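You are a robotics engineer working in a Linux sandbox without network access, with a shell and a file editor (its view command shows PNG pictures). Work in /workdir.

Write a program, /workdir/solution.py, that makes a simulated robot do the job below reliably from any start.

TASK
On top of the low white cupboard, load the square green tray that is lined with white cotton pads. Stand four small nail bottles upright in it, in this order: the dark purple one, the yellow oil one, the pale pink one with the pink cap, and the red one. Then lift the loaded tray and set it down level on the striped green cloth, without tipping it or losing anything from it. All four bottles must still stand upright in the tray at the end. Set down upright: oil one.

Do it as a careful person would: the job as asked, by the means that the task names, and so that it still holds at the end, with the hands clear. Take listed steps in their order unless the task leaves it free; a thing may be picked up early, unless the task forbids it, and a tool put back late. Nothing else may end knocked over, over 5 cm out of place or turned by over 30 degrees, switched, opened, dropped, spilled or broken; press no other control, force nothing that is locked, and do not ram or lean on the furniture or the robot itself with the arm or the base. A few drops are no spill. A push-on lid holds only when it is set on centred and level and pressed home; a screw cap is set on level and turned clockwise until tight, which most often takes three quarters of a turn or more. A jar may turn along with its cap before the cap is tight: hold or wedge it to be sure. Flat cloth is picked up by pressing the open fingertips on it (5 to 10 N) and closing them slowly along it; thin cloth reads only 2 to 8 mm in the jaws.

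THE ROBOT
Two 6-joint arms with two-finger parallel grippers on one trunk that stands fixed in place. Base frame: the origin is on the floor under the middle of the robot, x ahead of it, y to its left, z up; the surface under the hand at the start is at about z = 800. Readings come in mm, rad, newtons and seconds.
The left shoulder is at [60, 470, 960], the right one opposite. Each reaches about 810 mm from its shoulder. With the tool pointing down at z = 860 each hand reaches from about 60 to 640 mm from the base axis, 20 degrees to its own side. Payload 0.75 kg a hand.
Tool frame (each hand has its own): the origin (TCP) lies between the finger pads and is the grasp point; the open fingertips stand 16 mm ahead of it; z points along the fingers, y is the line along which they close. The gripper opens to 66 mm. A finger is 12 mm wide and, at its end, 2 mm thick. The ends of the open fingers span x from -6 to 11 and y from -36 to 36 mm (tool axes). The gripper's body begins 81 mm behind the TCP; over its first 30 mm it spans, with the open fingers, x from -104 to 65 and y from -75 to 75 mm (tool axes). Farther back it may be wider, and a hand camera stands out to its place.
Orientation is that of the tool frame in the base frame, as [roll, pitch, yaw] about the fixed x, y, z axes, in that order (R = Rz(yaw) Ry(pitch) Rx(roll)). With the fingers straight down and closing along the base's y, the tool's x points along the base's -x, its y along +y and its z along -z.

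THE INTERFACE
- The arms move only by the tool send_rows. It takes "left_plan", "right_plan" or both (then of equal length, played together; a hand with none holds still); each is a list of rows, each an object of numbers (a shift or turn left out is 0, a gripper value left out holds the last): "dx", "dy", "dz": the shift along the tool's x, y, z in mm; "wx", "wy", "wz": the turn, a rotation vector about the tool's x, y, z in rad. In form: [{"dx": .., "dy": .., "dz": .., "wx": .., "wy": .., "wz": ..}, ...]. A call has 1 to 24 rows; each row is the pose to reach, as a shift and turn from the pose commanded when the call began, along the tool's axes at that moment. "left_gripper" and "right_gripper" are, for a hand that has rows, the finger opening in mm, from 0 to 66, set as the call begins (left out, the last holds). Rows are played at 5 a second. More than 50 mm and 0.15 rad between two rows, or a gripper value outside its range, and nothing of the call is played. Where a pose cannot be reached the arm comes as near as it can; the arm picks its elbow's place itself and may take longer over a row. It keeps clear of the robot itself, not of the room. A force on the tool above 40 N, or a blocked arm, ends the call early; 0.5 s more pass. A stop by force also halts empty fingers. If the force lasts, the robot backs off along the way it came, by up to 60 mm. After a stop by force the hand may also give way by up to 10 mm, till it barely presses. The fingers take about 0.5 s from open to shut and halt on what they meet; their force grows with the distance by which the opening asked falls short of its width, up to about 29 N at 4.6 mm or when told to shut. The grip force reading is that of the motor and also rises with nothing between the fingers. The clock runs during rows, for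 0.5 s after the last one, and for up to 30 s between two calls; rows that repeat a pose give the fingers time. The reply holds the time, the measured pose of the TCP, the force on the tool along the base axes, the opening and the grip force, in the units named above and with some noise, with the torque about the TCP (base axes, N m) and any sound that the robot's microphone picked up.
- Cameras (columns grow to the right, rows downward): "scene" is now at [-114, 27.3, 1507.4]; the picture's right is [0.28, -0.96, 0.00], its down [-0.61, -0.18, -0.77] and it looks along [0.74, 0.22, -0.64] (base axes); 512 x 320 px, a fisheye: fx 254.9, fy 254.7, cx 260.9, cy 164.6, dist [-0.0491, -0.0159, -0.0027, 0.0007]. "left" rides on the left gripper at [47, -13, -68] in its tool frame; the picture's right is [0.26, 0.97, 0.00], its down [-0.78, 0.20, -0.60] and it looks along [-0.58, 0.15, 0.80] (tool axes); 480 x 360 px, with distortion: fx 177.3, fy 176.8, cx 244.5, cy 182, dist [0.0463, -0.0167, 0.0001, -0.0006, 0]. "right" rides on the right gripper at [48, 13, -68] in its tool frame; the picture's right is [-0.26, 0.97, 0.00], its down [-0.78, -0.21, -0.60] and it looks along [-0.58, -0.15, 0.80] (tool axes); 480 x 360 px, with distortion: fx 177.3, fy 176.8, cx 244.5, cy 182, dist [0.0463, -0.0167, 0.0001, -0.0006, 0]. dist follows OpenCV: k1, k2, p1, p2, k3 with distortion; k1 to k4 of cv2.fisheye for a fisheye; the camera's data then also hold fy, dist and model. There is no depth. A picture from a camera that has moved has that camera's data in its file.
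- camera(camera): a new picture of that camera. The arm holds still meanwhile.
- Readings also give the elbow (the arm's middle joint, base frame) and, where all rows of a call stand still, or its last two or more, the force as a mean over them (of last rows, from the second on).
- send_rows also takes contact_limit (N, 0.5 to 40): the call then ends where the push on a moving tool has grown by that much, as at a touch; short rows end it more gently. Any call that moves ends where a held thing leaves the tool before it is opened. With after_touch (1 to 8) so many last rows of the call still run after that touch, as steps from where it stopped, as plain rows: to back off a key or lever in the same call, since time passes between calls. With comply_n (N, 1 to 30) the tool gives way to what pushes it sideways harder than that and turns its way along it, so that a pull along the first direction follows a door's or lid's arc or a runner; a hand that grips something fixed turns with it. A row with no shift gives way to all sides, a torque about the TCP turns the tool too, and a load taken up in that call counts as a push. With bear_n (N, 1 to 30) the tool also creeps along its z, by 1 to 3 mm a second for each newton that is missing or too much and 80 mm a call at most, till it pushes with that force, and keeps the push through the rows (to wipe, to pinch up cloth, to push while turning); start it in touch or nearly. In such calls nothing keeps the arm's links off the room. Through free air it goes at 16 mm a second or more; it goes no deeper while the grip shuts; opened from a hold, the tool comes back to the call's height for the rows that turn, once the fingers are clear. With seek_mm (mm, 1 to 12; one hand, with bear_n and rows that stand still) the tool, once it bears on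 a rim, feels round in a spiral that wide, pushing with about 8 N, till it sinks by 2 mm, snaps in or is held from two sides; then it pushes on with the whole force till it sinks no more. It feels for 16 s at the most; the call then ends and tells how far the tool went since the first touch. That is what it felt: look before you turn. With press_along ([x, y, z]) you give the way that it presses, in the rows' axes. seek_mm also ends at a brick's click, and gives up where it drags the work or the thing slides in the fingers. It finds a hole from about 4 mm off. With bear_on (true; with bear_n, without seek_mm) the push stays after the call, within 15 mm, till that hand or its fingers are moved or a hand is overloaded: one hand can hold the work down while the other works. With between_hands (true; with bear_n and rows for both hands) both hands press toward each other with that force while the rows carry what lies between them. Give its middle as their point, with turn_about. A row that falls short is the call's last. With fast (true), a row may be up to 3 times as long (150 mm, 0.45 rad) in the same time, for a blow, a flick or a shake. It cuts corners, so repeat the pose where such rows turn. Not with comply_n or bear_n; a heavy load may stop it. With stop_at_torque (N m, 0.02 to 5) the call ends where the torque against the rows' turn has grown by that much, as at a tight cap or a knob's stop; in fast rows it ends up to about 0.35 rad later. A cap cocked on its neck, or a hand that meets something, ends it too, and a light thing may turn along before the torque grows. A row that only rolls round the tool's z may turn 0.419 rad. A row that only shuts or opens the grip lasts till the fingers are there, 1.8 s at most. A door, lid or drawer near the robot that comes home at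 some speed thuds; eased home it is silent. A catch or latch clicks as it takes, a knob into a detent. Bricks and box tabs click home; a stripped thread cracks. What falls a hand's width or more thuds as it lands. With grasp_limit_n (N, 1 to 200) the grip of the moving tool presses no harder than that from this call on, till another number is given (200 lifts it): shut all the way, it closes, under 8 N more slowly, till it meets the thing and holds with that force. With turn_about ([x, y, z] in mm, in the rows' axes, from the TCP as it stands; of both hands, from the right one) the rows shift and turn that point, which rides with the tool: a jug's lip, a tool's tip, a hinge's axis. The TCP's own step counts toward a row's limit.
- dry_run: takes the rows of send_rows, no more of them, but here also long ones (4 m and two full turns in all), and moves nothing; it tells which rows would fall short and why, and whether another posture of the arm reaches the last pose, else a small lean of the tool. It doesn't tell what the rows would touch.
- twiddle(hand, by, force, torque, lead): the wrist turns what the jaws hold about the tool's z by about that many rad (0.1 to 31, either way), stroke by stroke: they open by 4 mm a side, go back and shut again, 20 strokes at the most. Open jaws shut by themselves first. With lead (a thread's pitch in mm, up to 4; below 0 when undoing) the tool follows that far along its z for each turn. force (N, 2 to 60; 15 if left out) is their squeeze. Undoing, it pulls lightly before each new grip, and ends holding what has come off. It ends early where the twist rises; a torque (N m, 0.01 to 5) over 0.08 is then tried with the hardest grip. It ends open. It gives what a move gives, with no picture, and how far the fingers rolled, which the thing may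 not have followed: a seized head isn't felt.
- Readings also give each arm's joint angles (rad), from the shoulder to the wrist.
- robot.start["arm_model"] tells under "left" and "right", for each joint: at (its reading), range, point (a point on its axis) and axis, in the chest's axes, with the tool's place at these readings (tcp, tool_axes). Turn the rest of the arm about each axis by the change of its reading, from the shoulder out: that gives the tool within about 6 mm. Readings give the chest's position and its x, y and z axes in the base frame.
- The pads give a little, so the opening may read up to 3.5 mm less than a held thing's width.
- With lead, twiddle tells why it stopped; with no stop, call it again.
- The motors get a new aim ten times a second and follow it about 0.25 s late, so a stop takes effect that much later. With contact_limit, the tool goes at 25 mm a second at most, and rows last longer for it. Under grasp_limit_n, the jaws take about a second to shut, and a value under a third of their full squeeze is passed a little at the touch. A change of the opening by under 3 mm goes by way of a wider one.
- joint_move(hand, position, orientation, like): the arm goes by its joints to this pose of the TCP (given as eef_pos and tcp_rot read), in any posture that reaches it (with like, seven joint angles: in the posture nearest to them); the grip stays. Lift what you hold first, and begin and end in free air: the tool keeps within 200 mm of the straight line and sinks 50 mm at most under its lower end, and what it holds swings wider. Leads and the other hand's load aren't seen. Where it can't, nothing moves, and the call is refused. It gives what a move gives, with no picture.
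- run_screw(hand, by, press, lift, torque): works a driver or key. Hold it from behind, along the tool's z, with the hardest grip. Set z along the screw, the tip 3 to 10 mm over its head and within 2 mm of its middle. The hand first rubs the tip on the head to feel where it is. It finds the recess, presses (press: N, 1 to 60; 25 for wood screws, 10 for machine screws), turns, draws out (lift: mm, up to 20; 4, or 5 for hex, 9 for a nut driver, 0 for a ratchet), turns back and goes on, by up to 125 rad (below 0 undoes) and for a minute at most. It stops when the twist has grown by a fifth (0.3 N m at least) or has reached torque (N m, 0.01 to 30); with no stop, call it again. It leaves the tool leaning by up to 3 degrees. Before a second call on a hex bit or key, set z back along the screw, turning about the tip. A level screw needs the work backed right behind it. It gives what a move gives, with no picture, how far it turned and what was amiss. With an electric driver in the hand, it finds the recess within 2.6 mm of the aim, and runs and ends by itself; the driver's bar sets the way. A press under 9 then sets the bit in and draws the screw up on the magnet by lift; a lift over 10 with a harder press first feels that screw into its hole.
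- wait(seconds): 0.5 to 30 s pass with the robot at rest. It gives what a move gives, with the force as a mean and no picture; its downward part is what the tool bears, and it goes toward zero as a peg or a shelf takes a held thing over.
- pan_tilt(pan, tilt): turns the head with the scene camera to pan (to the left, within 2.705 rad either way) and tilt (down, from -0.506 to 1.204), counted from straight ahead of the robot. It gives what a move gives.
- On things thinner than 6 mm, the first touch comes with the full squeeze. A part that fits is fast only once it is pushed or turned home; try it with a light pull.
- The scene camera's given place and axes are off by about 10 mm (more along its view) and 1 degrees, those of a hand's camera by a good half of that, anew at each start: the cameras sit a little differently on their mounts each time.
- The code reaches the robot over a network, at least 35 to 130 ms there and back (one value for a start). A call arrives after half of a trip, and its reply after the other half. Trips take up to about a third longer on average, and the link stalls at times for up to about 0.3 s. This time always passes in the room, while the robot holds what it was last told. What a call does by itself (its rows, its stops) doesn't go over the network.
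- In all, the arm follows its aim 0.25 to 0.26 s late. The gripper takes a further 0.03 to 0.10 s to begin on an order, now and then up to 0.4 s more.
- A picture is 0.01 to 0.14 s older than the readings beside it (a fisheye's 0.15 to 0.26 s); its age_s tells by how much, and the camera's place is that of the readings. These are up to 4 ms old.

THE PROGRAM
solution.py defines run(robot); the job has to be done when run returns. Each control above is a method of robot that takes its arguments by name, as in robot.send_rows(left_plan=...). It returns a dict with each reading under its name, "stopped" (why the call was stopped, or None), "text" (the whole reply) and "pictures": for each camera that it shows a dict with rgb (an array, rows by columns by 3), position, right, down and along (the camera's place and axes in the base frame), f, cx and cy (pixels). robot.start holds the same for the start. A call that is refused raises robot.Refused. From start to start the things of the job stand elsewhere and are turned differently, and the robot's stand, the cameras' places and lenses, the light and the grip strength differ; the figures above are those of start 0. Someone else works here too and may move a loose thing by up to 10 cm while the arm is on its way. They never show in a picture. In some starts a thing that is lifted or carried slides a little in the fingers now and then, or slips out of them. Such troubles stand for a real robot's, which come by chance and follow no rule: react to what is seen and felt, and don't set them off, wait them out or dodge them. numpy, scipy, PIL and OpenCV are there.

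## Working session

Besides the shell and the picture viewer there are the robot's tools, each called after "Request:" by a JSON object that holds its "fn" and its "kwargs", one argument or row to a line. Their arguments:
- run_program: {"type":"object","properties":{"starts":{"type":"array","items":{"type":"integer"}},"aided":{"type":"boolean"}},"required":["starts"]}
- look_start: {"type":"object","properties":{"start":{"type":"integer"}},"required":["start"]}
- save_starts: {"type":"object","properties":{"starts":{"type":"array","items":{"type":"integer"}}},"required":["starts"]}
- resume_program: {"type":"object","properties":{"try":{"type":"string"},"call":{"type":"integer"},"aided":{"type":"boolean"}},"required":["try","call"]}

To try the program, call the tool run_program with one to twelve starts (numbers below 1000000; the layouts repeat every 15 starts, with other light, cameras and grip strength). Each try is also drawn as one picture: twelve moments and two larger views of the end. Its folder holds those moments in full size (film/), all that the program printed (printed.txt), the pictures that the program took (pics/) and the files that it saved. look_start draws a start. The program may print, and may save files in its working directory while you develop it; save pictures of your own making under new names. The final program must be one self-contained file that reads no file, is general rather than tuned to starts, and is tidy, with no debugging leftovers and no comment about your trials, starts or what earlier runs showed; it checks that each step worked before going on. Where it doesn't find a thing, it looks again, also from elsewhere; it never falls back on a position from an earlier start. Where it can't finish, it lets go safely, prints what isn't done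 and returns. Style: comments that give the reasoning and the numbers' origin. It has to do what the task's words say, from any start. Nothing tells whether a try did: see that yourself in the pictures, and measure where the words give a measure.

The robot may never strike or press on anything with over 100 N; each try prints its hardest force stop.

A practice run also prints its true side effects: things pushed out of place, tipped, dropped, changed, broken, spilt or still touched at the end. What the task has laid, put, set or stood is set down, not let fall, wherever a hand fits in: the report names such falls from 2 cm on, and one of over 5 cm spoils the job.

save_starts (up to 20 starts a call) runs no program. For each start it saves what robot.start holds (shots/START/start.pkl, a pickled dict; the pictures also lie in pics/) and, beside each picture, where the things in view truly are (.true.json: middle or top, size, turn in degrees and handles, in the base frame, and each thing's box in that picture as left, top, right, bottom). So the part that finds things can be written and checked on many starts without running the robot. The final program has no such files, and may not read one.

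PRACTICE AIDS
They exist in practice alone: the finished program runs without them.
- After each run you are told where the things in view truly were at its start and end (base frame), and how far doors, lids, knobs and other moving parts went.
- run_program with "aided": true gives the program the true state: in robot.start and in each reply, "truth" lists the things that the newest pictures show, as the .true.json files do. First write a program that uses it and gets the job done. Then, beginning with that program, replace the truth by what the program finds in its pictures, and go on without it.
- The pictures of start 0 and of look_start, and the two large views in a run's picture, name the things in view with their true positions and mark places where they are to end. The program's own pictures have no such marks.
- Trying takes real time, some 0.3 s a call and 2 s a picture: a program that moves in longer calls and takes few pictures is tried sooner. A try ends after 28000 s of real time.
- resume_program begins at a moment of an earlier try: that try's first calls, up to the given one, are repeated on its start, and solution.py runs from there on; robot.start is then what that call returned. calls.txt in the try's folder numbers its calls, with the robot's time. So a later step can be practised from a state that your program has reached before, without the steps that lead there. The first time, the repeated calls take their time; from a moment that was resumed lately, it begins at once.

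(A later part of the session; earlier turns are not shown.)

```bash
cd /workdir/dev; sed -n 285,426p p6_job.py
```

```text
        feet = np.array(list(self.first.values()))
        hull = cv2.convexHull(np.float32([*feet, self.tray[0], *corners(self.cloth)])[:, :2].copy())
        grid = level_grid(MAP_X[::8], MAP_Y[::8], 0).reshape(-1, 3)
        self.places = [p for p in grid if cv2.pointPolygonTest(hull, tuple(p[:2]), True) > -5]
        self.front = min(self.cloth[0][0] - CLOTH_HALF, self.tray[0][0] - TRAY_HALF) - 2 * BODY_RADIUS
        (back, left), half = feet[:, :2].max(0) + [45, 130], 1000
        self.clutter = [Block((np.array([x, y, self.table]), np.eye(3)), half, high)
                        for x, y, high in ((back + half, 0, 140), (0, left + half, 280))]

    # ---- The bottles

    def hover(self, p, R):
        p = drawn_back(p, R)
        return np.r_[p[:2], max(p[2], self.clear_height(R))], R

    def cap_grip(self, kind):
        plan = plan_pick(self.hand.chain, self.bottles[kind], self.others(kind))
        if plan is None:
            raise Mishap('the %s bottle is out of reach' % kind)
        return plan

    def approach(self, kind):
        """Brings the hand before the bottle, and follows it if it has been moved meanwhile."""
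        for _ in range(4):
            was = self.bottles[kind]
            if was.fallen():
                raise Mishap('the %s bottle lies' % kind)
            self.go(*self.hover(*self.cap_grip(kind)), OPEN_PICK)
            view = self.hand.look()
            bottle, agree = fit_cap([view], was)
            if agree and apart(bottle.foot, was.foot) < 8:
                self.bottles[kind] = bottle
                return
            bottle = seek_bottle([view], kind, self.table, was.foot)
            if bottle:
                self.bottles[kind] = bottle
            else:
                self.find_bottle(kind, [view, self.watcher.look()])
        raise Mishap('the %s bottle does not stay where it is' % kind)

    def pick(self, kind):
        """Takes the bottle by its cap. The camera centres the fingers to 1 mm, so that neither tips it as they shut."""
        self.approach(kind)
        hand, bottle, (p, R) = self.hand, self.bottles[kind], self.cap_grip(kind)
        hand.move(p, R, step=12)
        for _ in range(4):
            view = hand.look()
            seen, agree = fit_cap([view], bottle, (6, 6, 1.5, 0.01, 0.01, 0.01))
            if not agree and cap_scores([view], kind, bottle.foot[None, None], UP).max() < 0.05:
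                raise Mishap('the %s bottle is not between the fingers' % kind)
            self.bottles[kind] = bottle = seen if agree else bottle
            p = bottle.at(GRIP_HEIGHT) - R @ PAD
            if (np.abs((p - hand.pose()[0]) @ R) < [2.5, 1.0, 2.5]).all():
                break
            hand.move(p, R, step=6)
        self.grip(bottle)
        self.home = bottle.foot

    def grip(self, bottle):
        self.hand.hold(4, 0)
        if not self.holding():
            self.hand.hold(3, OPEN_PLACE)
            raise Mishap('the fingers missed the %s bottle' % bottle.kind)
        self.held, self.held_width = gripped(bottle.seen_from(*self.hand.pose())), self.hand.width

    def holding(self):
        """The opening fits a bottle: from the cap's thin end, less what the pads give, to the body."""
        return 12 < self.hand.width < 2 * BODY_RADIUS + 1

    def in_hand(self):
        """Sees where the bottle now sits in the fingers: it can slide and turn in their middle plane only. Gives the view."""
        p, R = self.hand.pose()
        if not self.holding():
            raise Mishap('the %s bottle has slipped out' % self.held.kind)
        view, was = self.hand.look(), self.held.placed(p, R)
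        axes = np.c_[np.cross(R[:, 1], was.axis), R[:, 1], was.axis]
        fits = [fit_cap([view], was.varied(-slide * was.axis), (1, 1, 4, 0.002, 0.04, 0.002), axes) for slide in (0, 7, 14, 21)]
        bottle, agree = max(fits, key=lambda f: f[0].support)
        if not agree:       # the fingers close further as the cap slides down in them; 0.3 mm may be their pads settling
            bottle = was.varied(-max(self.held_width - self.hand.width - 0.3, 0) / CAP_TAPER * was.axis)
        self.held, self.held_width = gripped(bottle.seen_from(p, R)), self.hand.width
        return view

    def too_low(self):
        """By how much the held bottle hangs under the height at which it is carried."""
        return self.table + CARRY - self.held.placed(*self.hand.pose()).foot[2]

    def lift(self):
        self.hand.move(self.hand.pose()[0] + self.too_low() * UP, step=6, within=3)
        return self.in_hand()

    def check_hold(self):
        """A bottle that has slid to the end of its cap is put down where it is and taken anew, but not on the tray's wall."""
        foot = self.held.placed(*self.hand.pose()).foot
        off_wall = foot[2] < self.table + TRAY_HIGH / 2 or abs(off_middle(foot, self.tray) - WALL) > BODY_RADIUS + 5
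        if off_wall and grip_height(self.held) > SHORT_HOLD:
            self.home = None
            raise Mishap('the %s bottle has slid to the end of its cap' % self.held.kind)

    def check_slide(self):
        """Sees how far the carried bottle has slid, and whether its foot has pushed the tray."""
        view, was = self.in_hand(), self.tray[0]
        if self.too_low() > CARRY - TRAY_HIGH:
            self.see_tray([view, self.watcher.look()])
        self.check_hold()
        if apart(self.tray[0], was) > 6:
            raise Mishap('the tray has moved')

    def choose_spot(self):
        """The held bottle's place in the tray, in the tray's frame."""
        spots = tray_spots(self.tray, self.wall)
        placed = [self.bottles[k] for k in ORDER if k != self.held.kind and self.loaded(k)]
        for bottle in placed:
            spots.pop(int(np.argmin([apart(s, bottle.foot) for s in spots])))
        waiting = [b for b in map(self.bottles.get, ORDER) if b not in placed]
        return (plan_spots(self.hand.chain, waiting, spots, placed, self.table + CARRY) - self.tray[0]) @ self.tray[1]

    def carry(self, spot):
        """Brings the held bottle over spot: low and round the others, and over them only where there is no such way.
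        It goes in short legs, since a bottle that has slid down would push the tray along."""
        hand = self.hand
        for _ in range(6):
            if self.too_low() > 5:
                self.lift()
                continue
            plan = plan_place(hand.chain, self.held, hand.pose(), spot, self.others(self.held.kind), self.table + CARRY)
            if plan is None:
                raise Mishap('the place for the %s bottle is out of reach' % self.held.kind)
            _, over, way = plan
            if way is None:
                self.hop(*over)
            for pose in way or [over]:
                hand.move(*pose, step=10)
                if abs(hand.width - self.held_width) > 0.15:        # one step of the reading
                    self.check_slide()
                if self.too_low() > 7:
                    break
            else:
                return
        raise Mishap('the %s bottle keeps sliding in the fingers' % self.held.kind)

    def hop(self, p, R):
```

```bash
cd /workdir/dev; cat p4_find.py; cat off.py
```

```text
from p3_view import *
#--
# ---------------------------------------------------------------- The bottles

# All four bottles have one shape: a round body, a neck, and a tall cap that tapers (heights over the foot, and radii).
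BODY_RADIUS, BODY_HIGH, CAP_RADIUS, CAP_MIDDLE, CAP_TOP = 15.0, 33.0, 9.5, 55.0, 75.0
CAP_PROFILE = [35.5, 47.0, 73.3, CAP_TOP], [9.3, 9.35, 7.7, 6.8]
CAP_TAPER = 0.125               # by the profile, the cap is so much thinner for each mm up
# The liquids' colours, as the angle of (red less green, blue less green). The fourth bottle is told by its pink cap.
LIQUID_HUE, PINK_HUE = {'purple': 0.65, 'oil': -1.3, 'red': 0.0}, 0.8
FALLEN_TILT = 0.65              # beyond this its weight lies outside its foot
# How far a fit may shift and turn a guess: three lengths and three angles.
STANDING, FALLEN = (15, 15, 1.5, 0.01, 0.01, 0.01), (15, 15, 6, 0.12, 0.12, 0.2)


class Bottle:
    """A bottle by the middle of its foot and the direction of its cap."""

    def __init__(self, kind, foot, axis=UP):
        self.kind, self.foot, self.axis = kind, np.asarray(foot, float), unit(axis)
        self.support = 0.0      # how many edges in the pictures bear it out

    def at(self, height):
        return self.foot + np.multiply.outer(height, self.axis)

    def tilt(self):
        return float(np.arccos(np.clip(self.axis[2], -1, 1)))

    def fallen(self):
        return self.tilt() > FALLEN_TILT

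    def rests(self, table):
        """Whether it is neither sunk into the cupboard nor afloat: it may stand in the tray on the cloth, or lie on another."""
        return -6 < self.points()[:, 2].min() - table < (35 if self.fallen() else 15)

    def varied(self, shift, w=(0, 0, 0)):
        """Shifted, and turned about the middle of the cap."""
        axis = turn(w) @ self.axis
        return Bottle(self.kind, self.at(CAP_MIDDLE) + shift - CAP_MIDDLE * axis, axis)

    def placed(self, p, R):
        """The bottle, given in the frame p, R, in the base frame."""
        return Bottle(self.kind, p + R @ self.foot, R @ self.axis)

    def seen_from(self, p, R):
        """The bottle in the frame p, R."""
        return Bottle(self.kind, (self.foot - p) @ R, self.axis @ R)

    def points(self):
        """Four rings on its surface."""
        rings = (BODY_RADIUS, 0), (BODY_RADIUS, BODY_HIGH), (CAP_RADIUS, CAP_MIDDLE), (CAP_RADIUS, CAP_TOP)
        points = [r * heading(a) + h * UP for a in np.arange(12) * np.pi / 6 for r, h in rings]
        return self.foot + points @ levelling(UP, self.axis).T

    def distance(self, points, parts=((BODY_RADIUS, BODY_HIGH), (CAP_RADIUS, CAP_TOP))):
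        """From each point to the bottle, taken as two cylinders; below 0 inside."""
        d = points - self.foot
        h = d @ self.axis
        r = np.sqrt(np.maximum((d * d).sum(-1) - h * h, 0))
        gaps = [(r - radius, np.maximum(h - high, -h)) for radius, high in parts]
        return np.min([np.hypot(np.maximum(a, 0), np.maximum(b, 0)) + np.minimum(np.maximum(a, b), 0) for a, b in gaps], 0)

    def hides(self, points, eye):
        """Which points of its cap the body hides."""
        sight = points[:, None] + np.arange(2, 40, 3.0)[:, None] * unit(eye - points)[:, None]
        return self.distance(sight, [(BODY_RADIUS, BODY_HIGH)]).min(1) < 0

    def outline(self, eye):
        """Points on the cap's outline as seen from eye, 9 on each side and 5 on each end, and the outward direction at each."""
        side = unit(np.cross(self.axis, eye - self.foot))
        near, high = np.cross(side, self.axis), (eye - self.foot) @ self.axis
        h = np.linspace(38, 71, 9)
        r = np.interp(h, *CAP_PROFILE)[:, None]
        points, outward = [self.at(h) + r * side, self.at(h) - r * side], [np.tile(side, (9, 1)), np.tile(-side, (9, 1))]
        a = np.linspace(-0.8, 0.8, 5)[:, None]
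        for end, sign in ((0, -1), (-1, 1)):
            h, r = CAP_PROFILE[0][end], CAP_PROFILE[1][end]
            ring = np.sin(a) * side + np.cos(a) * near * (-sign if high > h else sign)
            points.append(self.at(h) + r * ring)
            out = np.cross(np.cross(self.axis, ring), unit(points[-1] - eye))
            outward.append(unit(out * np.sign(out @ self.axis)[:, None] * sign))
        return np.vstack(points), np.vstack(outward)

    def hue(self, views):
        """The liquid's colour in the views: its hue and its strength."""
        total, n = np.zeros(3), 0
        for view in views:
            side = unit(np.cross(self.axis, view.place - self.foot))
            near = np.cross(side, self.axis)
            if self.fallen():
                points = self.at(np.arange(4.0, 25, 4))[:, None] + np.outer([-9, -3, 3, 9], side)
            else:       # from above, the liquid shows through the shoulder, over the label
                arc = [11 * (np.cos(a) * near + np.sin(a) * side) for a in np.linspace(-1.1, 1.1, 5)]
                points = self.at(np.array([21.0, 24.0, 27.0]))[:, None] + arc
            uv = view.pixels(points).reshape(-1, 2)
            uv = uv[view.shows(uv)]
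            total, n = total + sample(view.rgb, uv).sum(0), n + len(uv)
        r, g, b = total / max(n, 1)
        return np.arctan2(b - g, r - g), np.hypot(b - g, r - g) / (r + g + b + 0.1)

    def right_colour(self, views):
        """The pink one is pale, cap and all. The others have some colour, and are nearer to their own hue than to another's."""
        hue, strength = self.hue(views)
        if self.kind == 'pink':
            caps = [(view, view.pixels(self.at(np.linspace(42, 68, 5)))) for view in views]
            black = np.concatenate([sample(view.black, uv)[view.shows(uv)] for view, uv in caps])
            return strength < 0.1 and (black < 0.6).sum() >= len(black) / 2
        off = {kind: abs(wrap(hue - own)) for kind, own in LIQUID_HUE.items()}
        return strength > 0.04 and min(off, key=off.get) == self.kind and off[self.kind] < 0.7


def fit_cap(views, guess, spread=STANDING, axes=np.eye(3), others=()):
    """Fits the cap's outline, which is much plainer than the glass's. spread: how far the guess may be shifted along,
    and turned about, the axes. Gives the bottle and the views that agree with it."""
    x, spread, bottle = np.zeros(6), np.array(spread, float), guess
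    for reach in (6.0, 3.0, 1.5):       # how many mm each round seeks the edges
        found = []
        for view in views:
            points, outward = bottle.outline(view.place)
            uv = view.pixels(points)
            step = view.pixels(points + outward) - uv
            scale, normal = np.median(np.linalg.norm(step, axis=1)), unit(step)
            shown = view.shows(uv) & ~bottle.hides(points, view.place) & ~view.behind(points, others)
            if shown.sum() < 10:
                continue
            # The pink cap's pale top counts as much as its side, and so does the side that the fingers shade black.
            image = np.maximum(np.minimum(1.4 * view.pink, 1), view.black) if guess.kind == 'pink' else view.black
            blends = sample(image, uv + 3 * normal) > 0.62      # against a deep shadow no edge can be asked for
            span = max(reach * scale, 1.5)
            uv, score = find_edges(image, uv, normal, span, lambda a, fall, b: fall * (a > 0.4) * (a - b > 0.15))
            shown &= (score > 0.04) | ~blends
            found.append((view, shown & (score > 0.04), uv, normal, shown, scale))
        if sum(f[1].sum() for f in found) < 8:
            return guess, []

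        def misses(x):
            varied = guess.varied(axes @ x[:3], axes @ x[3:])
            return [((v.pixels(varied.outline(v.place)[0]) - uv) * n).sum(1)[ok] for v, ok, uv, n, *_ in found]
        x = robust_fit(lambda x: np.concatenate(misses(x)), x, spread, reach / 2)
        bottle = guess.varied(axes @ x[:3], axes @ x[3:])
    # A view agrees if most of what it shows of the outline is met within 0.75 mm or a good pixel, on both sides and on an end.
    agree = []
    for (view, ok, _, _, shown, scale), miss in zip(found, misses(x)):
        close = np.zeros(len(ok), bool)
        close[ok] = np.abs(miss) < max(1.3, 0.75 * scale)
        met, asked = np.add.reduceat([close, shown], [0, 9, 18, 23], axis=1, dtype=int)
        if met.sum() >= max(0.6 * asked.sum(), 8) and (met[:2] >= np.minimum(asked[:2] // 2, 3)).all() and met[2:].max() >= 3:
            agree.append(view)
            bottle.support += np.exp(-miss ** 2).sum()
    return bottle, agree


def cap_scores(views, kind, feet, axis):
    """For each of feet: how much the views show a cap there, and none beside it or past its ends. Far views count less."""
    total, count, middle = 0, 0, feet + CAP_MIDDLE * axis
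    for view in views:
        sight = unit(view.place - middle)
        side = unit(np.cross(axis, sight))
        up = np.cross(sight, side)
        # Half the cap's length as seen: its ends are discs, which add to it when seen from above.
        half = 19.8 * (up @ axis)[..., None] * up + 8 * np.abs(sight @ axis)[..., None] * up
        image = view.pink if kind == 'pink' else view.black

        def at(offset):
            uv = view.pixels(middle + offset).astype(np.float32)
            return cv2.remap(image, uv[..., 0], uv[..., 1], cv2.INTER_LINEAR), view.shows(uv)
        inside, shown = zip(*map(at, (half - 4 * up, 4 * up - half, 5 * side, -5 * side)))
        outside = [value * seen for value, seen in map(at, (half + 4 * up, -4 * up - half, 14 * side, -14 * side))]
        shown = np.all(shown, 0) * 250 / np.maximum(np.linalg.norm(middle - view.place, axis=-1), 250)
        total = total + shown * np.clip((np.min(inside, 0) + np.mean(inside, 0)) / 2 - np.mean(outside, 0), 0, 1)
        count = count + shown
    return (total / (count + 0.5)).astype(np.float32)


def attitudes(rests, step):
    """Each (height of the foot, rise of the axis), turned all round in steps of so many degrees."""
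    return [(height, np.cos(rise) * heading(a) + np.sin(rise) * UP)
            for height, rise in rests for a in np.radians(np.arange(0, 360, step))]


UPRIGHT = [(0.0, UP)]
FLAT = attitudes([(BODY_RADIUS, 0.0)], 15)
# On the tray's wall a bottle can rest with its cap, its shoulder or its foot, or lean against it.
PROPPED = attitudes([(16, 0.14), (15, 0.36), (27, -0.26)], 15) + attitudes([(7, 1.15)], 30)


def guess_bottles(views, kind, table, near=None, radius=40, ways=UPRIGHT, others=()):
    """Places of a bottle with the right colour, the likeliest first: anywhere, or with its cap within radius of near."""
    xs, ys = (MAP_X, MAP_Y) if near is None else (c + np.arange(-radius, radius + 1, MAP_STEP) for c in near[:2])
    grid, guesses = level_grid(xs, ys, table), []
    for height, axis in ways:
        feet = grid + height * UP - CAP_MIDDLE * axis * [1, 1, 0]
        score = cap_scores(views, kind, feet, axis)
        peaks = (score == cv2.dilate(score, np.ones((7, 7), np.uint8))) & (score > 0.12)
        guesses += [(s, Bottle(kind, foot, axis)) for s, foot in zip(score[peaks], feet[peaks])]
    for _, guess in sorted(guesses, key=lambda g: -g[0])[:60 * len(ways)]:
        inside = guess.at(np.array([BODY_HIGH / 2, CAP_MIDDLE]))
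        if all(b.distance(inside).min() > 0 for b in others) and guess.right_colour(views):
            yield guess


def seek_bottle(views, kind, table, near=None, radius=40, ways=UPRIGHT, others=()):
    """Of the guesses that two views agree on (or the only one), the best borne out; else None."""
    found = []
    for guess in islice(guess_bottles(views, kind, table, near, radius, ways, others), 6 if ways is UPRIGHT else 24):
        bottle, agree = fit_cap(views, guess, STANDING if guess.tilt() == 0 else FALLEN, others=others)
        if len(agree) >= min(2, len(views)) and bottle.rests(table) and bottle.right_colour(agree):
            # The pink cap looks much the same from either end; the body's faint pink tells which way it lies.
            hue, strength = bottle.hue(agree)
            pinkish = min(strength, 0.025) * np.cos(hue - PINK_HUE) if kind == 'pink' else 0
            found.append((bottle.support * (1 + 15 * pinkish), bottle))
    return max(found, key=lambda f: f[0])[1] if found else None
"""offline helpers: a Job at a snapshot, views from a log"""
from p6_job import *
import pickle,tracer,sys,types,functools
from replay import show
np.set_printoptions(precision=2,suppress=True,linewidth=200)
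@functools.cache
def log(run): return pickle.load(open(f'/workdir/runs/{run}/log.pkl','rb'))
def job_at(run,call):
    r=types.SimpleNamespace(start=log(run)[0]);j=Job(r);tracer.restore(j,r,f'/workdir/runs/{run}/snaps.pkl',call);return j
def snaps(run): return sorted(pickle.load(open(f'/workdir/runs/{run}/snaps.pkl','rb')))
def vw(j,run,c):
    L=log(run)[1];last=log(run)[0]
    for n,a,r in L[:c]:
        if 'right_eef_pos' in r:last=r
    j.hand.take(last);j.watcher.take(last);n,a,r=L[c-1];h=j.hand if a['camera']=='right' else j.watcher
    v=View(r['pictures'][h.side],h);v.call=c;return v
def cams(run,a,b): return [i+1 for i,(n,_,_) in enumerate(log(run)[1]) if n=='camera' and a<=i+1<=b]
def truth(run,c,after=0):
    T={}
    for n,a,r in log(run)[1][after:c]:
        t=r.get('truth')
        for x in (t['things'] if isinstance(t,dict) else t or []):T[x['name']]=x
    out={}
    for k in ORDER:
        b,c_=T.get(tracer.N[k]),T.get(tracer.N[k].replace('bottle','brush'))
        if b and c_:
            ax=unit(np.array(c_['centre'])-b['centre']);out[k]=Bottle(k,np.array(b['centre'])-23*ax,ax)
    return out
COL=dict(purple=(255,0,255),oil=(0,255,255),pink=(255,200,0),red=(0,0,255))
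def drawb(v,b,im,s=1,c=None):
    for u in v.pixels(b.outline(v.place)[0]):cv2.circle(im,tuple(int(x) for x in (u+.5)*s),1,c or COL[b.kind],-1)
def sheet(ims,cols,path='/workdir/view/a.png'):
    ims=ims+[ims[0]*0]*(-len(ims)%cols)
    cv2.imwrite(path,np.vstack([np.hstack(ims[k:k+cols]) for k in range(0,len(ims),cols)]))
def pic(v,bs=(),g=.6):
    im=np.ascontiguousarray(show(v,g))
    for b in bs:drawb(v,b,im)
    cv2.putText(im,str(getattr(v,'call','')),(3,14),0,.5,(0,255,255),1);return im
```

```bash
cd /workdir; cat runs/048_start36036/printed.txt; ls runs/048_start36036 runs/049_start36036 runs/049_start43043; ls runs/048_start36036/pics | tail -40; sed -n 1,120p dev/p3_view.py
```

```text
A step failed: the purple bottle is not to be seen.
A step failed: the purple bottle is not to be seen.
A step failed: the purple bottle is not to be seen.
A step failed: the purple bottle is not to be seen.
Not done: the end could not be checked.
runs/048_start36036:
calls.txt
film
film.png
pics
printed.txt
solution.py

runs/049_start36036:
calls.txt
film
film.png
log.pkl
pics
printed.txt
snaps.pkl
solution.py
state.pkl
trace.txt

runs/049_start43043:
calls.txt
film
film.png
log.pkl
pics
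printed.txt
snaps.pkl
solution.py
state.pkl
trace.txt
308_right.json
308_right.png
310_right.json
310_right.png
311_left.json
311_left.png
313_right.json
313_right.png
315_right.json
315_right.png
317_right.json
317_right.png
319_right.json
319_right.png
321_right.json
321_right.png
323_right.json
323_right.png
326_right.json
326_right.png
328_right.json
328_right.png
330_right.json
330_right.png
332_right.json
332_right.png
334_right.json
334_right.png
336_right.json
336_right.png
339_right.json
339_right.png
342_right.json
342_right.png
344_right.json
344_right.png
346_right.json
346_right.png
348_right.json
348_right.png
from p2_arm import *
#--
# ---------------------------------------------------------------- The hands' cameras

# A finger in the tool frame, with y counted from its inner face, as measured in the hand camera's pictures:
# the corners of its outline round the tip, and its sections at six heights.
FINGER = np.array([[15.6, 16.2, -15.0], [10.4, 0.0, 16.0], [0.0, 0.0, 16.0], [-14.5, 3.9, -25.0]])
FINGER_SECTIONS = [(16, (0, 10.4), (0, 2)), (-15, (-12, 16.5), (3, 17.5)), (-27, (-18, 18), (4, 22)),
                   (-42, (-26, 27), (5, 27)), (-55, (-25, 27), (6, 30)), (-70, (-21, 21), (7, 29))]
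FINGER_HULL = np.array([[[x, y, z] for x in xs for y in ys] for z, xs, ys in FINGER_SECTIONS], float)
FINGER_END = np.array([5.2, 0.0, 16.0])     # the middle between the fingers' ends
# A hand camera is given as off by a good half of 10 mm and 1 degree.
MOUNT_SPREAD = np.array([7.0, 7.0, 7.0, 0.01, 0.01, 0.01])
# The hand is given as off by 2 to 6 degrees; this shares them out over the joints. The forearm's roll has the most play.
OFFSET_SPREAD = np.radians([1.5, 1.0, 1.0, 3.0, 1.2, 1.5])


def sample(image, uv):
    if image.ndim == 3:
        return np.stack([sample(image[..., k], uv) for k in range(3)], -1)
    return map_coordinates(image, [uv[..., 1], uv[..., 0]], order=1, mode='nearest')


def normals(uv, ahead):
    """Unit vectors across the picture's lines from uv to ahead."""
    t = unit(ahead - uv)
    return np.stack([t[..., 1], -t[..., 0]], -1)


def fingers(points, width):
    """Points of one finger, placed on both at this opening."""
    one = points + [0, width / 2, 0]
    return one, one * [1, -1, 1]


def camera_axes(picture):
    return Rotation.from_matrix(np.c_[picture['right'], picture['down'], picture['along']]).as_matrix()


def balanced(rgb):
    """The picture scaled so that white is 1, 1, 1. The commonest tint of its brightest third is taken for the cupboard's."""
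    soft = cv2.GaussianBlur(rgb, (0, 0), 2)[::3, ::3].reshape(-1, 3)
    light = soft.mean(1)
    bright = light >= np.percentile(light, 65)
    tint = soft[bright] / (light[bright, None] + 1e-3)
    white = np.median(tint, 0)
    for _ in range(3):
        near = np.linalg.norm(tint - white, axis=1) < 0.05
        white = np.median(tint[near], 0) if near.sum() > 20 else white
    return (rgb / (white * np.median(light[bright]) + 1e-3)).astype(np.float32)


class View:
    """A picture from a hand's camera, with the place from which it was truly taken."""

    def __init__(self, picture, hand):
        self.picture, self.hand, self.q, self.width = picture, hand, hand.q.copy(), hand.width
        self.rgb = balanced(picture['rgb'].astype(np.float32))
        self.size = np.array(self.rgb.shape[1::-1])
        self.light = cv2.GaussianBlur(self.rgb.mean(2), (0, 0), 0.7)
        # How much each pixel is like a cap, from 0 to 1. Black: dark in red, but not the tray's dark green.
        # Pink: a little redder than green, but neither brown (lacking blue) nor the polish's red (lacking green).
        r, g, b = np.moveaxis(cv2.GaussianBlur(self.rgb, (0, 0), 0.6), -1, 0)
        self.black = np.clip(1 - np.maximum(r, 2 * g - r) / 0.7, 0, 1)
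        self.pink = np.clip(np.minimum(r - g, 0.28 + 2 * (b - g)) / (r + g + 0.2), 0, 0.2) / 0.16 \
            * np.clip(4 * g / (r + 0.01) - 1, 0, 1)
        # The arm may have crept since its last readings; the camera's given place tells the joint angles of the moment.
        R = camera_axes(picture) @ hand.mount_R.T
        q = hand.chain.solve(np.array(picture['position']) - R @ hand.mount_p, R, hand.q)
        if q is not None:
            self.q = q
        self.update()

    def update(self):
        """Takes the camera's place, and the part of the picture that the fingers leave free, from the calibration."""
        self.place, self.axes = self.hand.camera(self.q)
        free = np.ones(self.light.shape, np.uint8)
        for finger in fingers(FINGER_HULL, self.width):
            uv = np.clip(self.tool_pixels(finger), -3000, 3000).astype(np.int32)
            for k in range(len(uv) - 1):
                cv2.fillConvexPoly(free, cv2.convexHull(uv[k:k + 2].reshape(-1, 2)), 0)
        self.free = cv2.erode(free, np.ones((5, 5), np.uint8))

    def lens(self, points):
        """Pixels of points given in the camera's axes."""
        c, d = self.picture, self.picture['dist']
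        x, y = np.moveaxis(points[..., :2] / np.maximum(points[..., 2:], 1.0), -1, 0)
        r2 = np.minimum(x * x + y * y, 3.2)     # the picture's corners; beyond them the polynomial folds back
        k = 1 + r2 * (d[0] + r2 * (d[1] + r2 * d[4]))
        u = x * k + 2 * d[2] * x * y + d[3] * (r2 + 2 * x * x)
        v = y * k + 2 * d[3] * x * y + d[2] * (r2 + 2 * y * y)
        return np.stack([c['f'] * u + c['cx'], c['fy'] * v + c['cy']], -1)

    def pixels(self, points):
        return self.lens((points - self.place) @ self.axes)

    def tool_pixels(self, points, mount=None):
        """Pixels of points given in the tool frame."""
        p, R = self.hand.camera_on_tool(mount)
        return self.lens((points - p) @ R)

    def shows(self, uv):
        """Which pixels lie in the picture and off the fingers."""
        inside = ((uv > 2) & (uv < self.size - 3)).all(-1)
        i = np.clip(np.round(uv), 0, self.size - 1).astype(int)
        return inside & (self.free[i[..., 1], i[..., 0]] > 0)

    def behind(self, points, bottles):
        """Which points the bottles hide."""
        sight = points[:, None] + np.arange(3, 150, 5.0)[:, None] * unit(self.place - points)[:, None]
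        return np.any([b.distance(sight).min(1) < 3 for b in bottles] + [np.zeros(len(points), bool)], 0)

    def teal(self, ground):
        """Green less red, and 0 on a ground with this much green over red, whether that is lit or shaded."""
        return cv2.GaussianBlur(self.rgb[..., 1] - ground * self.rgb[..., 0], (0, 0), 0.6)


def find_edges(image, uv, normal, span, rate):
    """Seeks, within span pixels along each normal, the best place where the image falls.
    rate(before, fall, after) scores the places. Gives the pixels found and their scores."""
```

```bash
cd /workdir; sed -n 185,215p runs/048_start36036/calls.txt | cut -c1-120; cat mont.py; python3 mont.py view/a.png 2 2 0.7 runs/048_start36036/pics/198_left.png runs/048_start36036/pics/201_right.png runs/048_start36036/pics/203_right.png runs/048_start36036/pics/205_right.png; cat runs/049_start36036/trace.txt | tail -40
```

```text
185 376.5 s camera
186 382.2 s send_rows
187 382.3 s camera
188 387.6 s send_rows
189 387.7 s camera
190 394.0 s send_rows
191 394.1 s camera
192 399.5 s send_rows
193 399.6 s camera
194 406.9 s send_rows
195 408.0 s send_rows
196 408.1 s camera
197 415.3 s send_rows
198 415.3 s camera
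199 419.3 s send_rows
200 419.4 s camera
201 423.4 s send_rows
202 423.5 s camera
203 425.3 s camera
204 427.9 s send_rows
205 427.9 s camera
206 432.4 s send_rows
207 432.4 s camera
208 435.7 s send_rows
209 435.7 s camera
210 440.1 s send_rows
211 440.1 s camera
212 444.8 s send_rows
213 444.9 s camera
214 451.0 s send_rows
215 451.0 s camera
import cv2,numpy as np,sys
def mont(files,out,cols=3,scale=1.0,gamma=1.0):
    ims=[cv2.imread(f) for f in files]
    ims=[cv2.resize(i,None,fx=scale,fy=scale,interpolation=cv2.INTER_CUBIC) for i in ims]
    h=max(i.shape[0] for i in ims);w=max(i.shape[1] for i in ims)
    rows=(len(ims)+cols-1)//cols
    M=np.zeros((rows*h,cols*w,3),np.uint8)
    for k,i in enumerate(ims):
        i=(255*(i/255.)**gamma).astype(np.uint8)
        cv2.putText(i,files[k][-30:],(3,12),0,0.4,(0,255,255),1)
        M[k//cols*h:k//cols*h+i.shape[0],k%cols*w:k%cols*w+i.shape[1]]=i
    cv2.imwrite(out,M)
if __name__=='__main__':
    mont(sys.argv[5:],sys.argv[1],int(sys.argv[2]),float(sys.argv[3]),float(sys.argv[4]))
460 1112s take_fallen pink tool (46.0,0.0,54.8) err (11.7,-13.6,24.0) tilt 92.8 true (417.0,-254.0,796.0) tilt 93 yaw 59.0 w 16.2
465 1131s in_hand pink tool (48.8,0.0,56.5) err (-7.8,-5.3,-1.7) tilt 0.5 true (495.0,102.0,839.0) tilt 2 yaw -89.0 w 16.2
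472 1144s move_fallen pink True (488.9,99.0,818.8) (1.4,2.9,99.9) true (496.0,102.0,800.0) tilt 0 yaw -89.0
477 1153s pick purple tool (21.3,0.0,56.6) err (-10.3,-5.1,-1.2) tilt 0.7 true (545.0,-114.0,800.0) tilt 0 yaw -51.0 w 18.3
479 1156s in_hand purple tool (21.1,0.0,56.6) err (-10.1,-4.9,-0.8) tilt 0.7 true (544.0,-114.0,823.0) tilt 0 yaw -51.0 w 18.3
480 1156s see_tray True 2 (-6.7,-4.4,0.0)
485 1167s in_hand purple tool (20.8,0.0,56.8) err (-9.3,-5.1,-0.7) tilt 0.3 true (465.0,-11.0,823.0) tilt 1 yaw -39.0 w 18.3
486 1167s see_tray True 2 (-8.5,-4.5,0.0)
492 1178s load purple in tray (22.0,5.9,1.5) err (-9.0,-5.0,-1.5) true (462.0,-10.0,803.0) tilt 0 yaw -38.0 tray (-9.5,-4.5,-1.0) true (455.0,-32.0,801.0) tilt 0 yaw 56.0
499 1188s pick oil tool (31.5,-0.0,51.8) err (-9.2,-3.9,-2.0) tilt 0.4 true (543.0,30.0,800.0) tilt 0 yaw -54.0 w 18.0
501 1190s in_hand oil tool (31.6,0.0,52.1) err (-8.6,-4.4,-1.9) tilt 0.3 true (543.0,30.0,825.0) tilt 1 yaw -54.0 w 18.0
502 1190s see_tray True 2 (-7.0,-5.5,-1.0)
508 1204s in_hand oil tool (31.5,0.0,52.1) err (-9.2,-4.6,-2.2) tilt 0.2 true (441.0,-48.0,824.0) tilt 0 yaw -63.0 w 18.0
509 1204s see_tray True 2 (-9.9,-4.8,-1.0)
514 1214s load oil in tray (-22.3,5.5,1.0) err (-8.9,-5.3,-2.0) true (437.0,-47.0,803.0) tilt 0 yaw -63.0 tray (-8.9,-4.8,0.0) true (454.0,-32.0,800.0) tilt 0 yaw 56.0
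521 1224s pick pink tool (39.3,0.0,46.0) err (-12.7,-9.3,-1.1) tilt 1.9 true (495.0,102.0,800.0) tilt 1 yaw -89.0 w 18.0
523 1227s in_hand pink tool (37.0,0.0,46.9) err (-11.4,-7.7,-0.3) tilt 1.0 true (495.0,101.0,822.0) tilt 1 yaw -89.0 w 18.0
524 1227s see_tray True 2 (-6.8,-4.1,0.0)
529 1242s in_hand pink tool (37.2,0.0,47.0) err (-12.5,-2.9,-1.2) tilt 0.1 true (451.0,24.0,824.0) tilt 1 yaw -149.0 w 18.0
530 1242s see_tray True 2 (-7.3,-4.1,0.0)
536 1254s load pink in tray (43.2,36.8,1.8) err (-9.9,-3.8,-0.2) true (450.0,24.0,802.0) tilt 0 yaw -149.0 tray (-7.3,-4.1,0.0) true (454.0,-32.0,800.0) tilt 0 yaw 56.0
544 1268s pick red tool (29.7,0.0,56.3) err (-9.5,-6.6,-1.3) tilt 1.2 true (400.0,100.0,801.0) tilt 0 yaw -40.0 w 18.3
546 1270s in_hand red tool (28.8,0.0,55.8) err (-8.5,-6.8,-0.4) tilt 0.8 true (400.0,99.0,822.0) tilt 0 yaw -40.0 w 18.3
547 1270s see_tray False 2 (-7.3,-4.1,0.0)
552 1282s in_hand red tool (28.4,0.0,55.8) err (-9.1,-5.4,0.0) tilt 0.2 true (400.0,-42.0,822.0) tilt 1 yaw -62.0 w 18.3
553 1282s see_tray True 2 (-8.5,-4.1,0.0)
558 1292s load red in tray (-39.1,38.8,1.5) err (-9.5,-5.2,-0.5) true (401.0,-42.0,802.0) tilt 0 yaw -63.0 tray (-8.5,-4.1,0.0) true (454.0,-32.0,800.0) tilt 0 yaw 56.0
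563 1298s see_tray True 2 (-8.2,-4.2,0.0)
565 1303s survey tray (-8.2,-4.2,0.0) cloth (-8.0,-4.0,0.0) (-6.5,-3.7,-3.2) (-9.6,-4.3,-2.4) (-8.6,-5.7,-1.9) (-8.7,-4.6,-2.0) 4 [] [] true (454.0,-32.0,800.0) tilt 0 yaw 56.0
576 1322s see_tray True 2 (-7.4,-4.0,0.0)
585 1339s take_wall tip (391.8,-3.5,4.0) 0.3 30.9 true (457.0,-29.0,801.0) tilt 1 yaw 55.0
586 1343s check_pinch tip (392.5,-3.2,39.4) 0.3 30.6 true (457.0,-30.0,836.0) tilt 0 yaw 55.0 [0, 0, 1, 1] sag 0
587 1346s check_pinch tip (380.3,-66.2,38.1) 0.3 31.6 true (449.0,-83.0,836.0) tilt 1 yaw 63.0 [1, 1, 2, 2] sag 0
588 1350s check_pinch tip (371.0,-129.7,37.5) 0.3 31.4 true (442.0,-137.0,835.0) tilt 1 yaw 72.0 [1, 1, 2, 2] sag 0
589 1353s check_pinch tip (362.8,-192.9,39.3) 0.3 30.9 true (435.0,-191.0,836.0) tilt 1 yaw 81.0 [1, 1, 2, 2] sag 0
590 1357s check_pinch tip (355.7,-256.8,38.9) 0.3 30.8 true (428.0,-245.0,836.0) tilt 1 yaw 89.0 [1, 1, 2, 2] sag 0
605 1388s see_tray True 2 (-8.9,-5.4,0.0)
607 1392s survey tray (-8.9,-5.4,0.0) cloth (-5.0,-1.0,0.0) (-8.5,-4.2,-1.9) (-8.8,-4.6,-1.9) (-9.0,-6.0,-2.0) (31.7,62.9,-2.1) 4 [] [] true (429.0,-242.0,805.0) tilt 0 yaw 89.0
RESULT [] False
STOP 154 stopped in row 16 (right hand): the held thing left the tool; the commanded pose is now the measured one
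```

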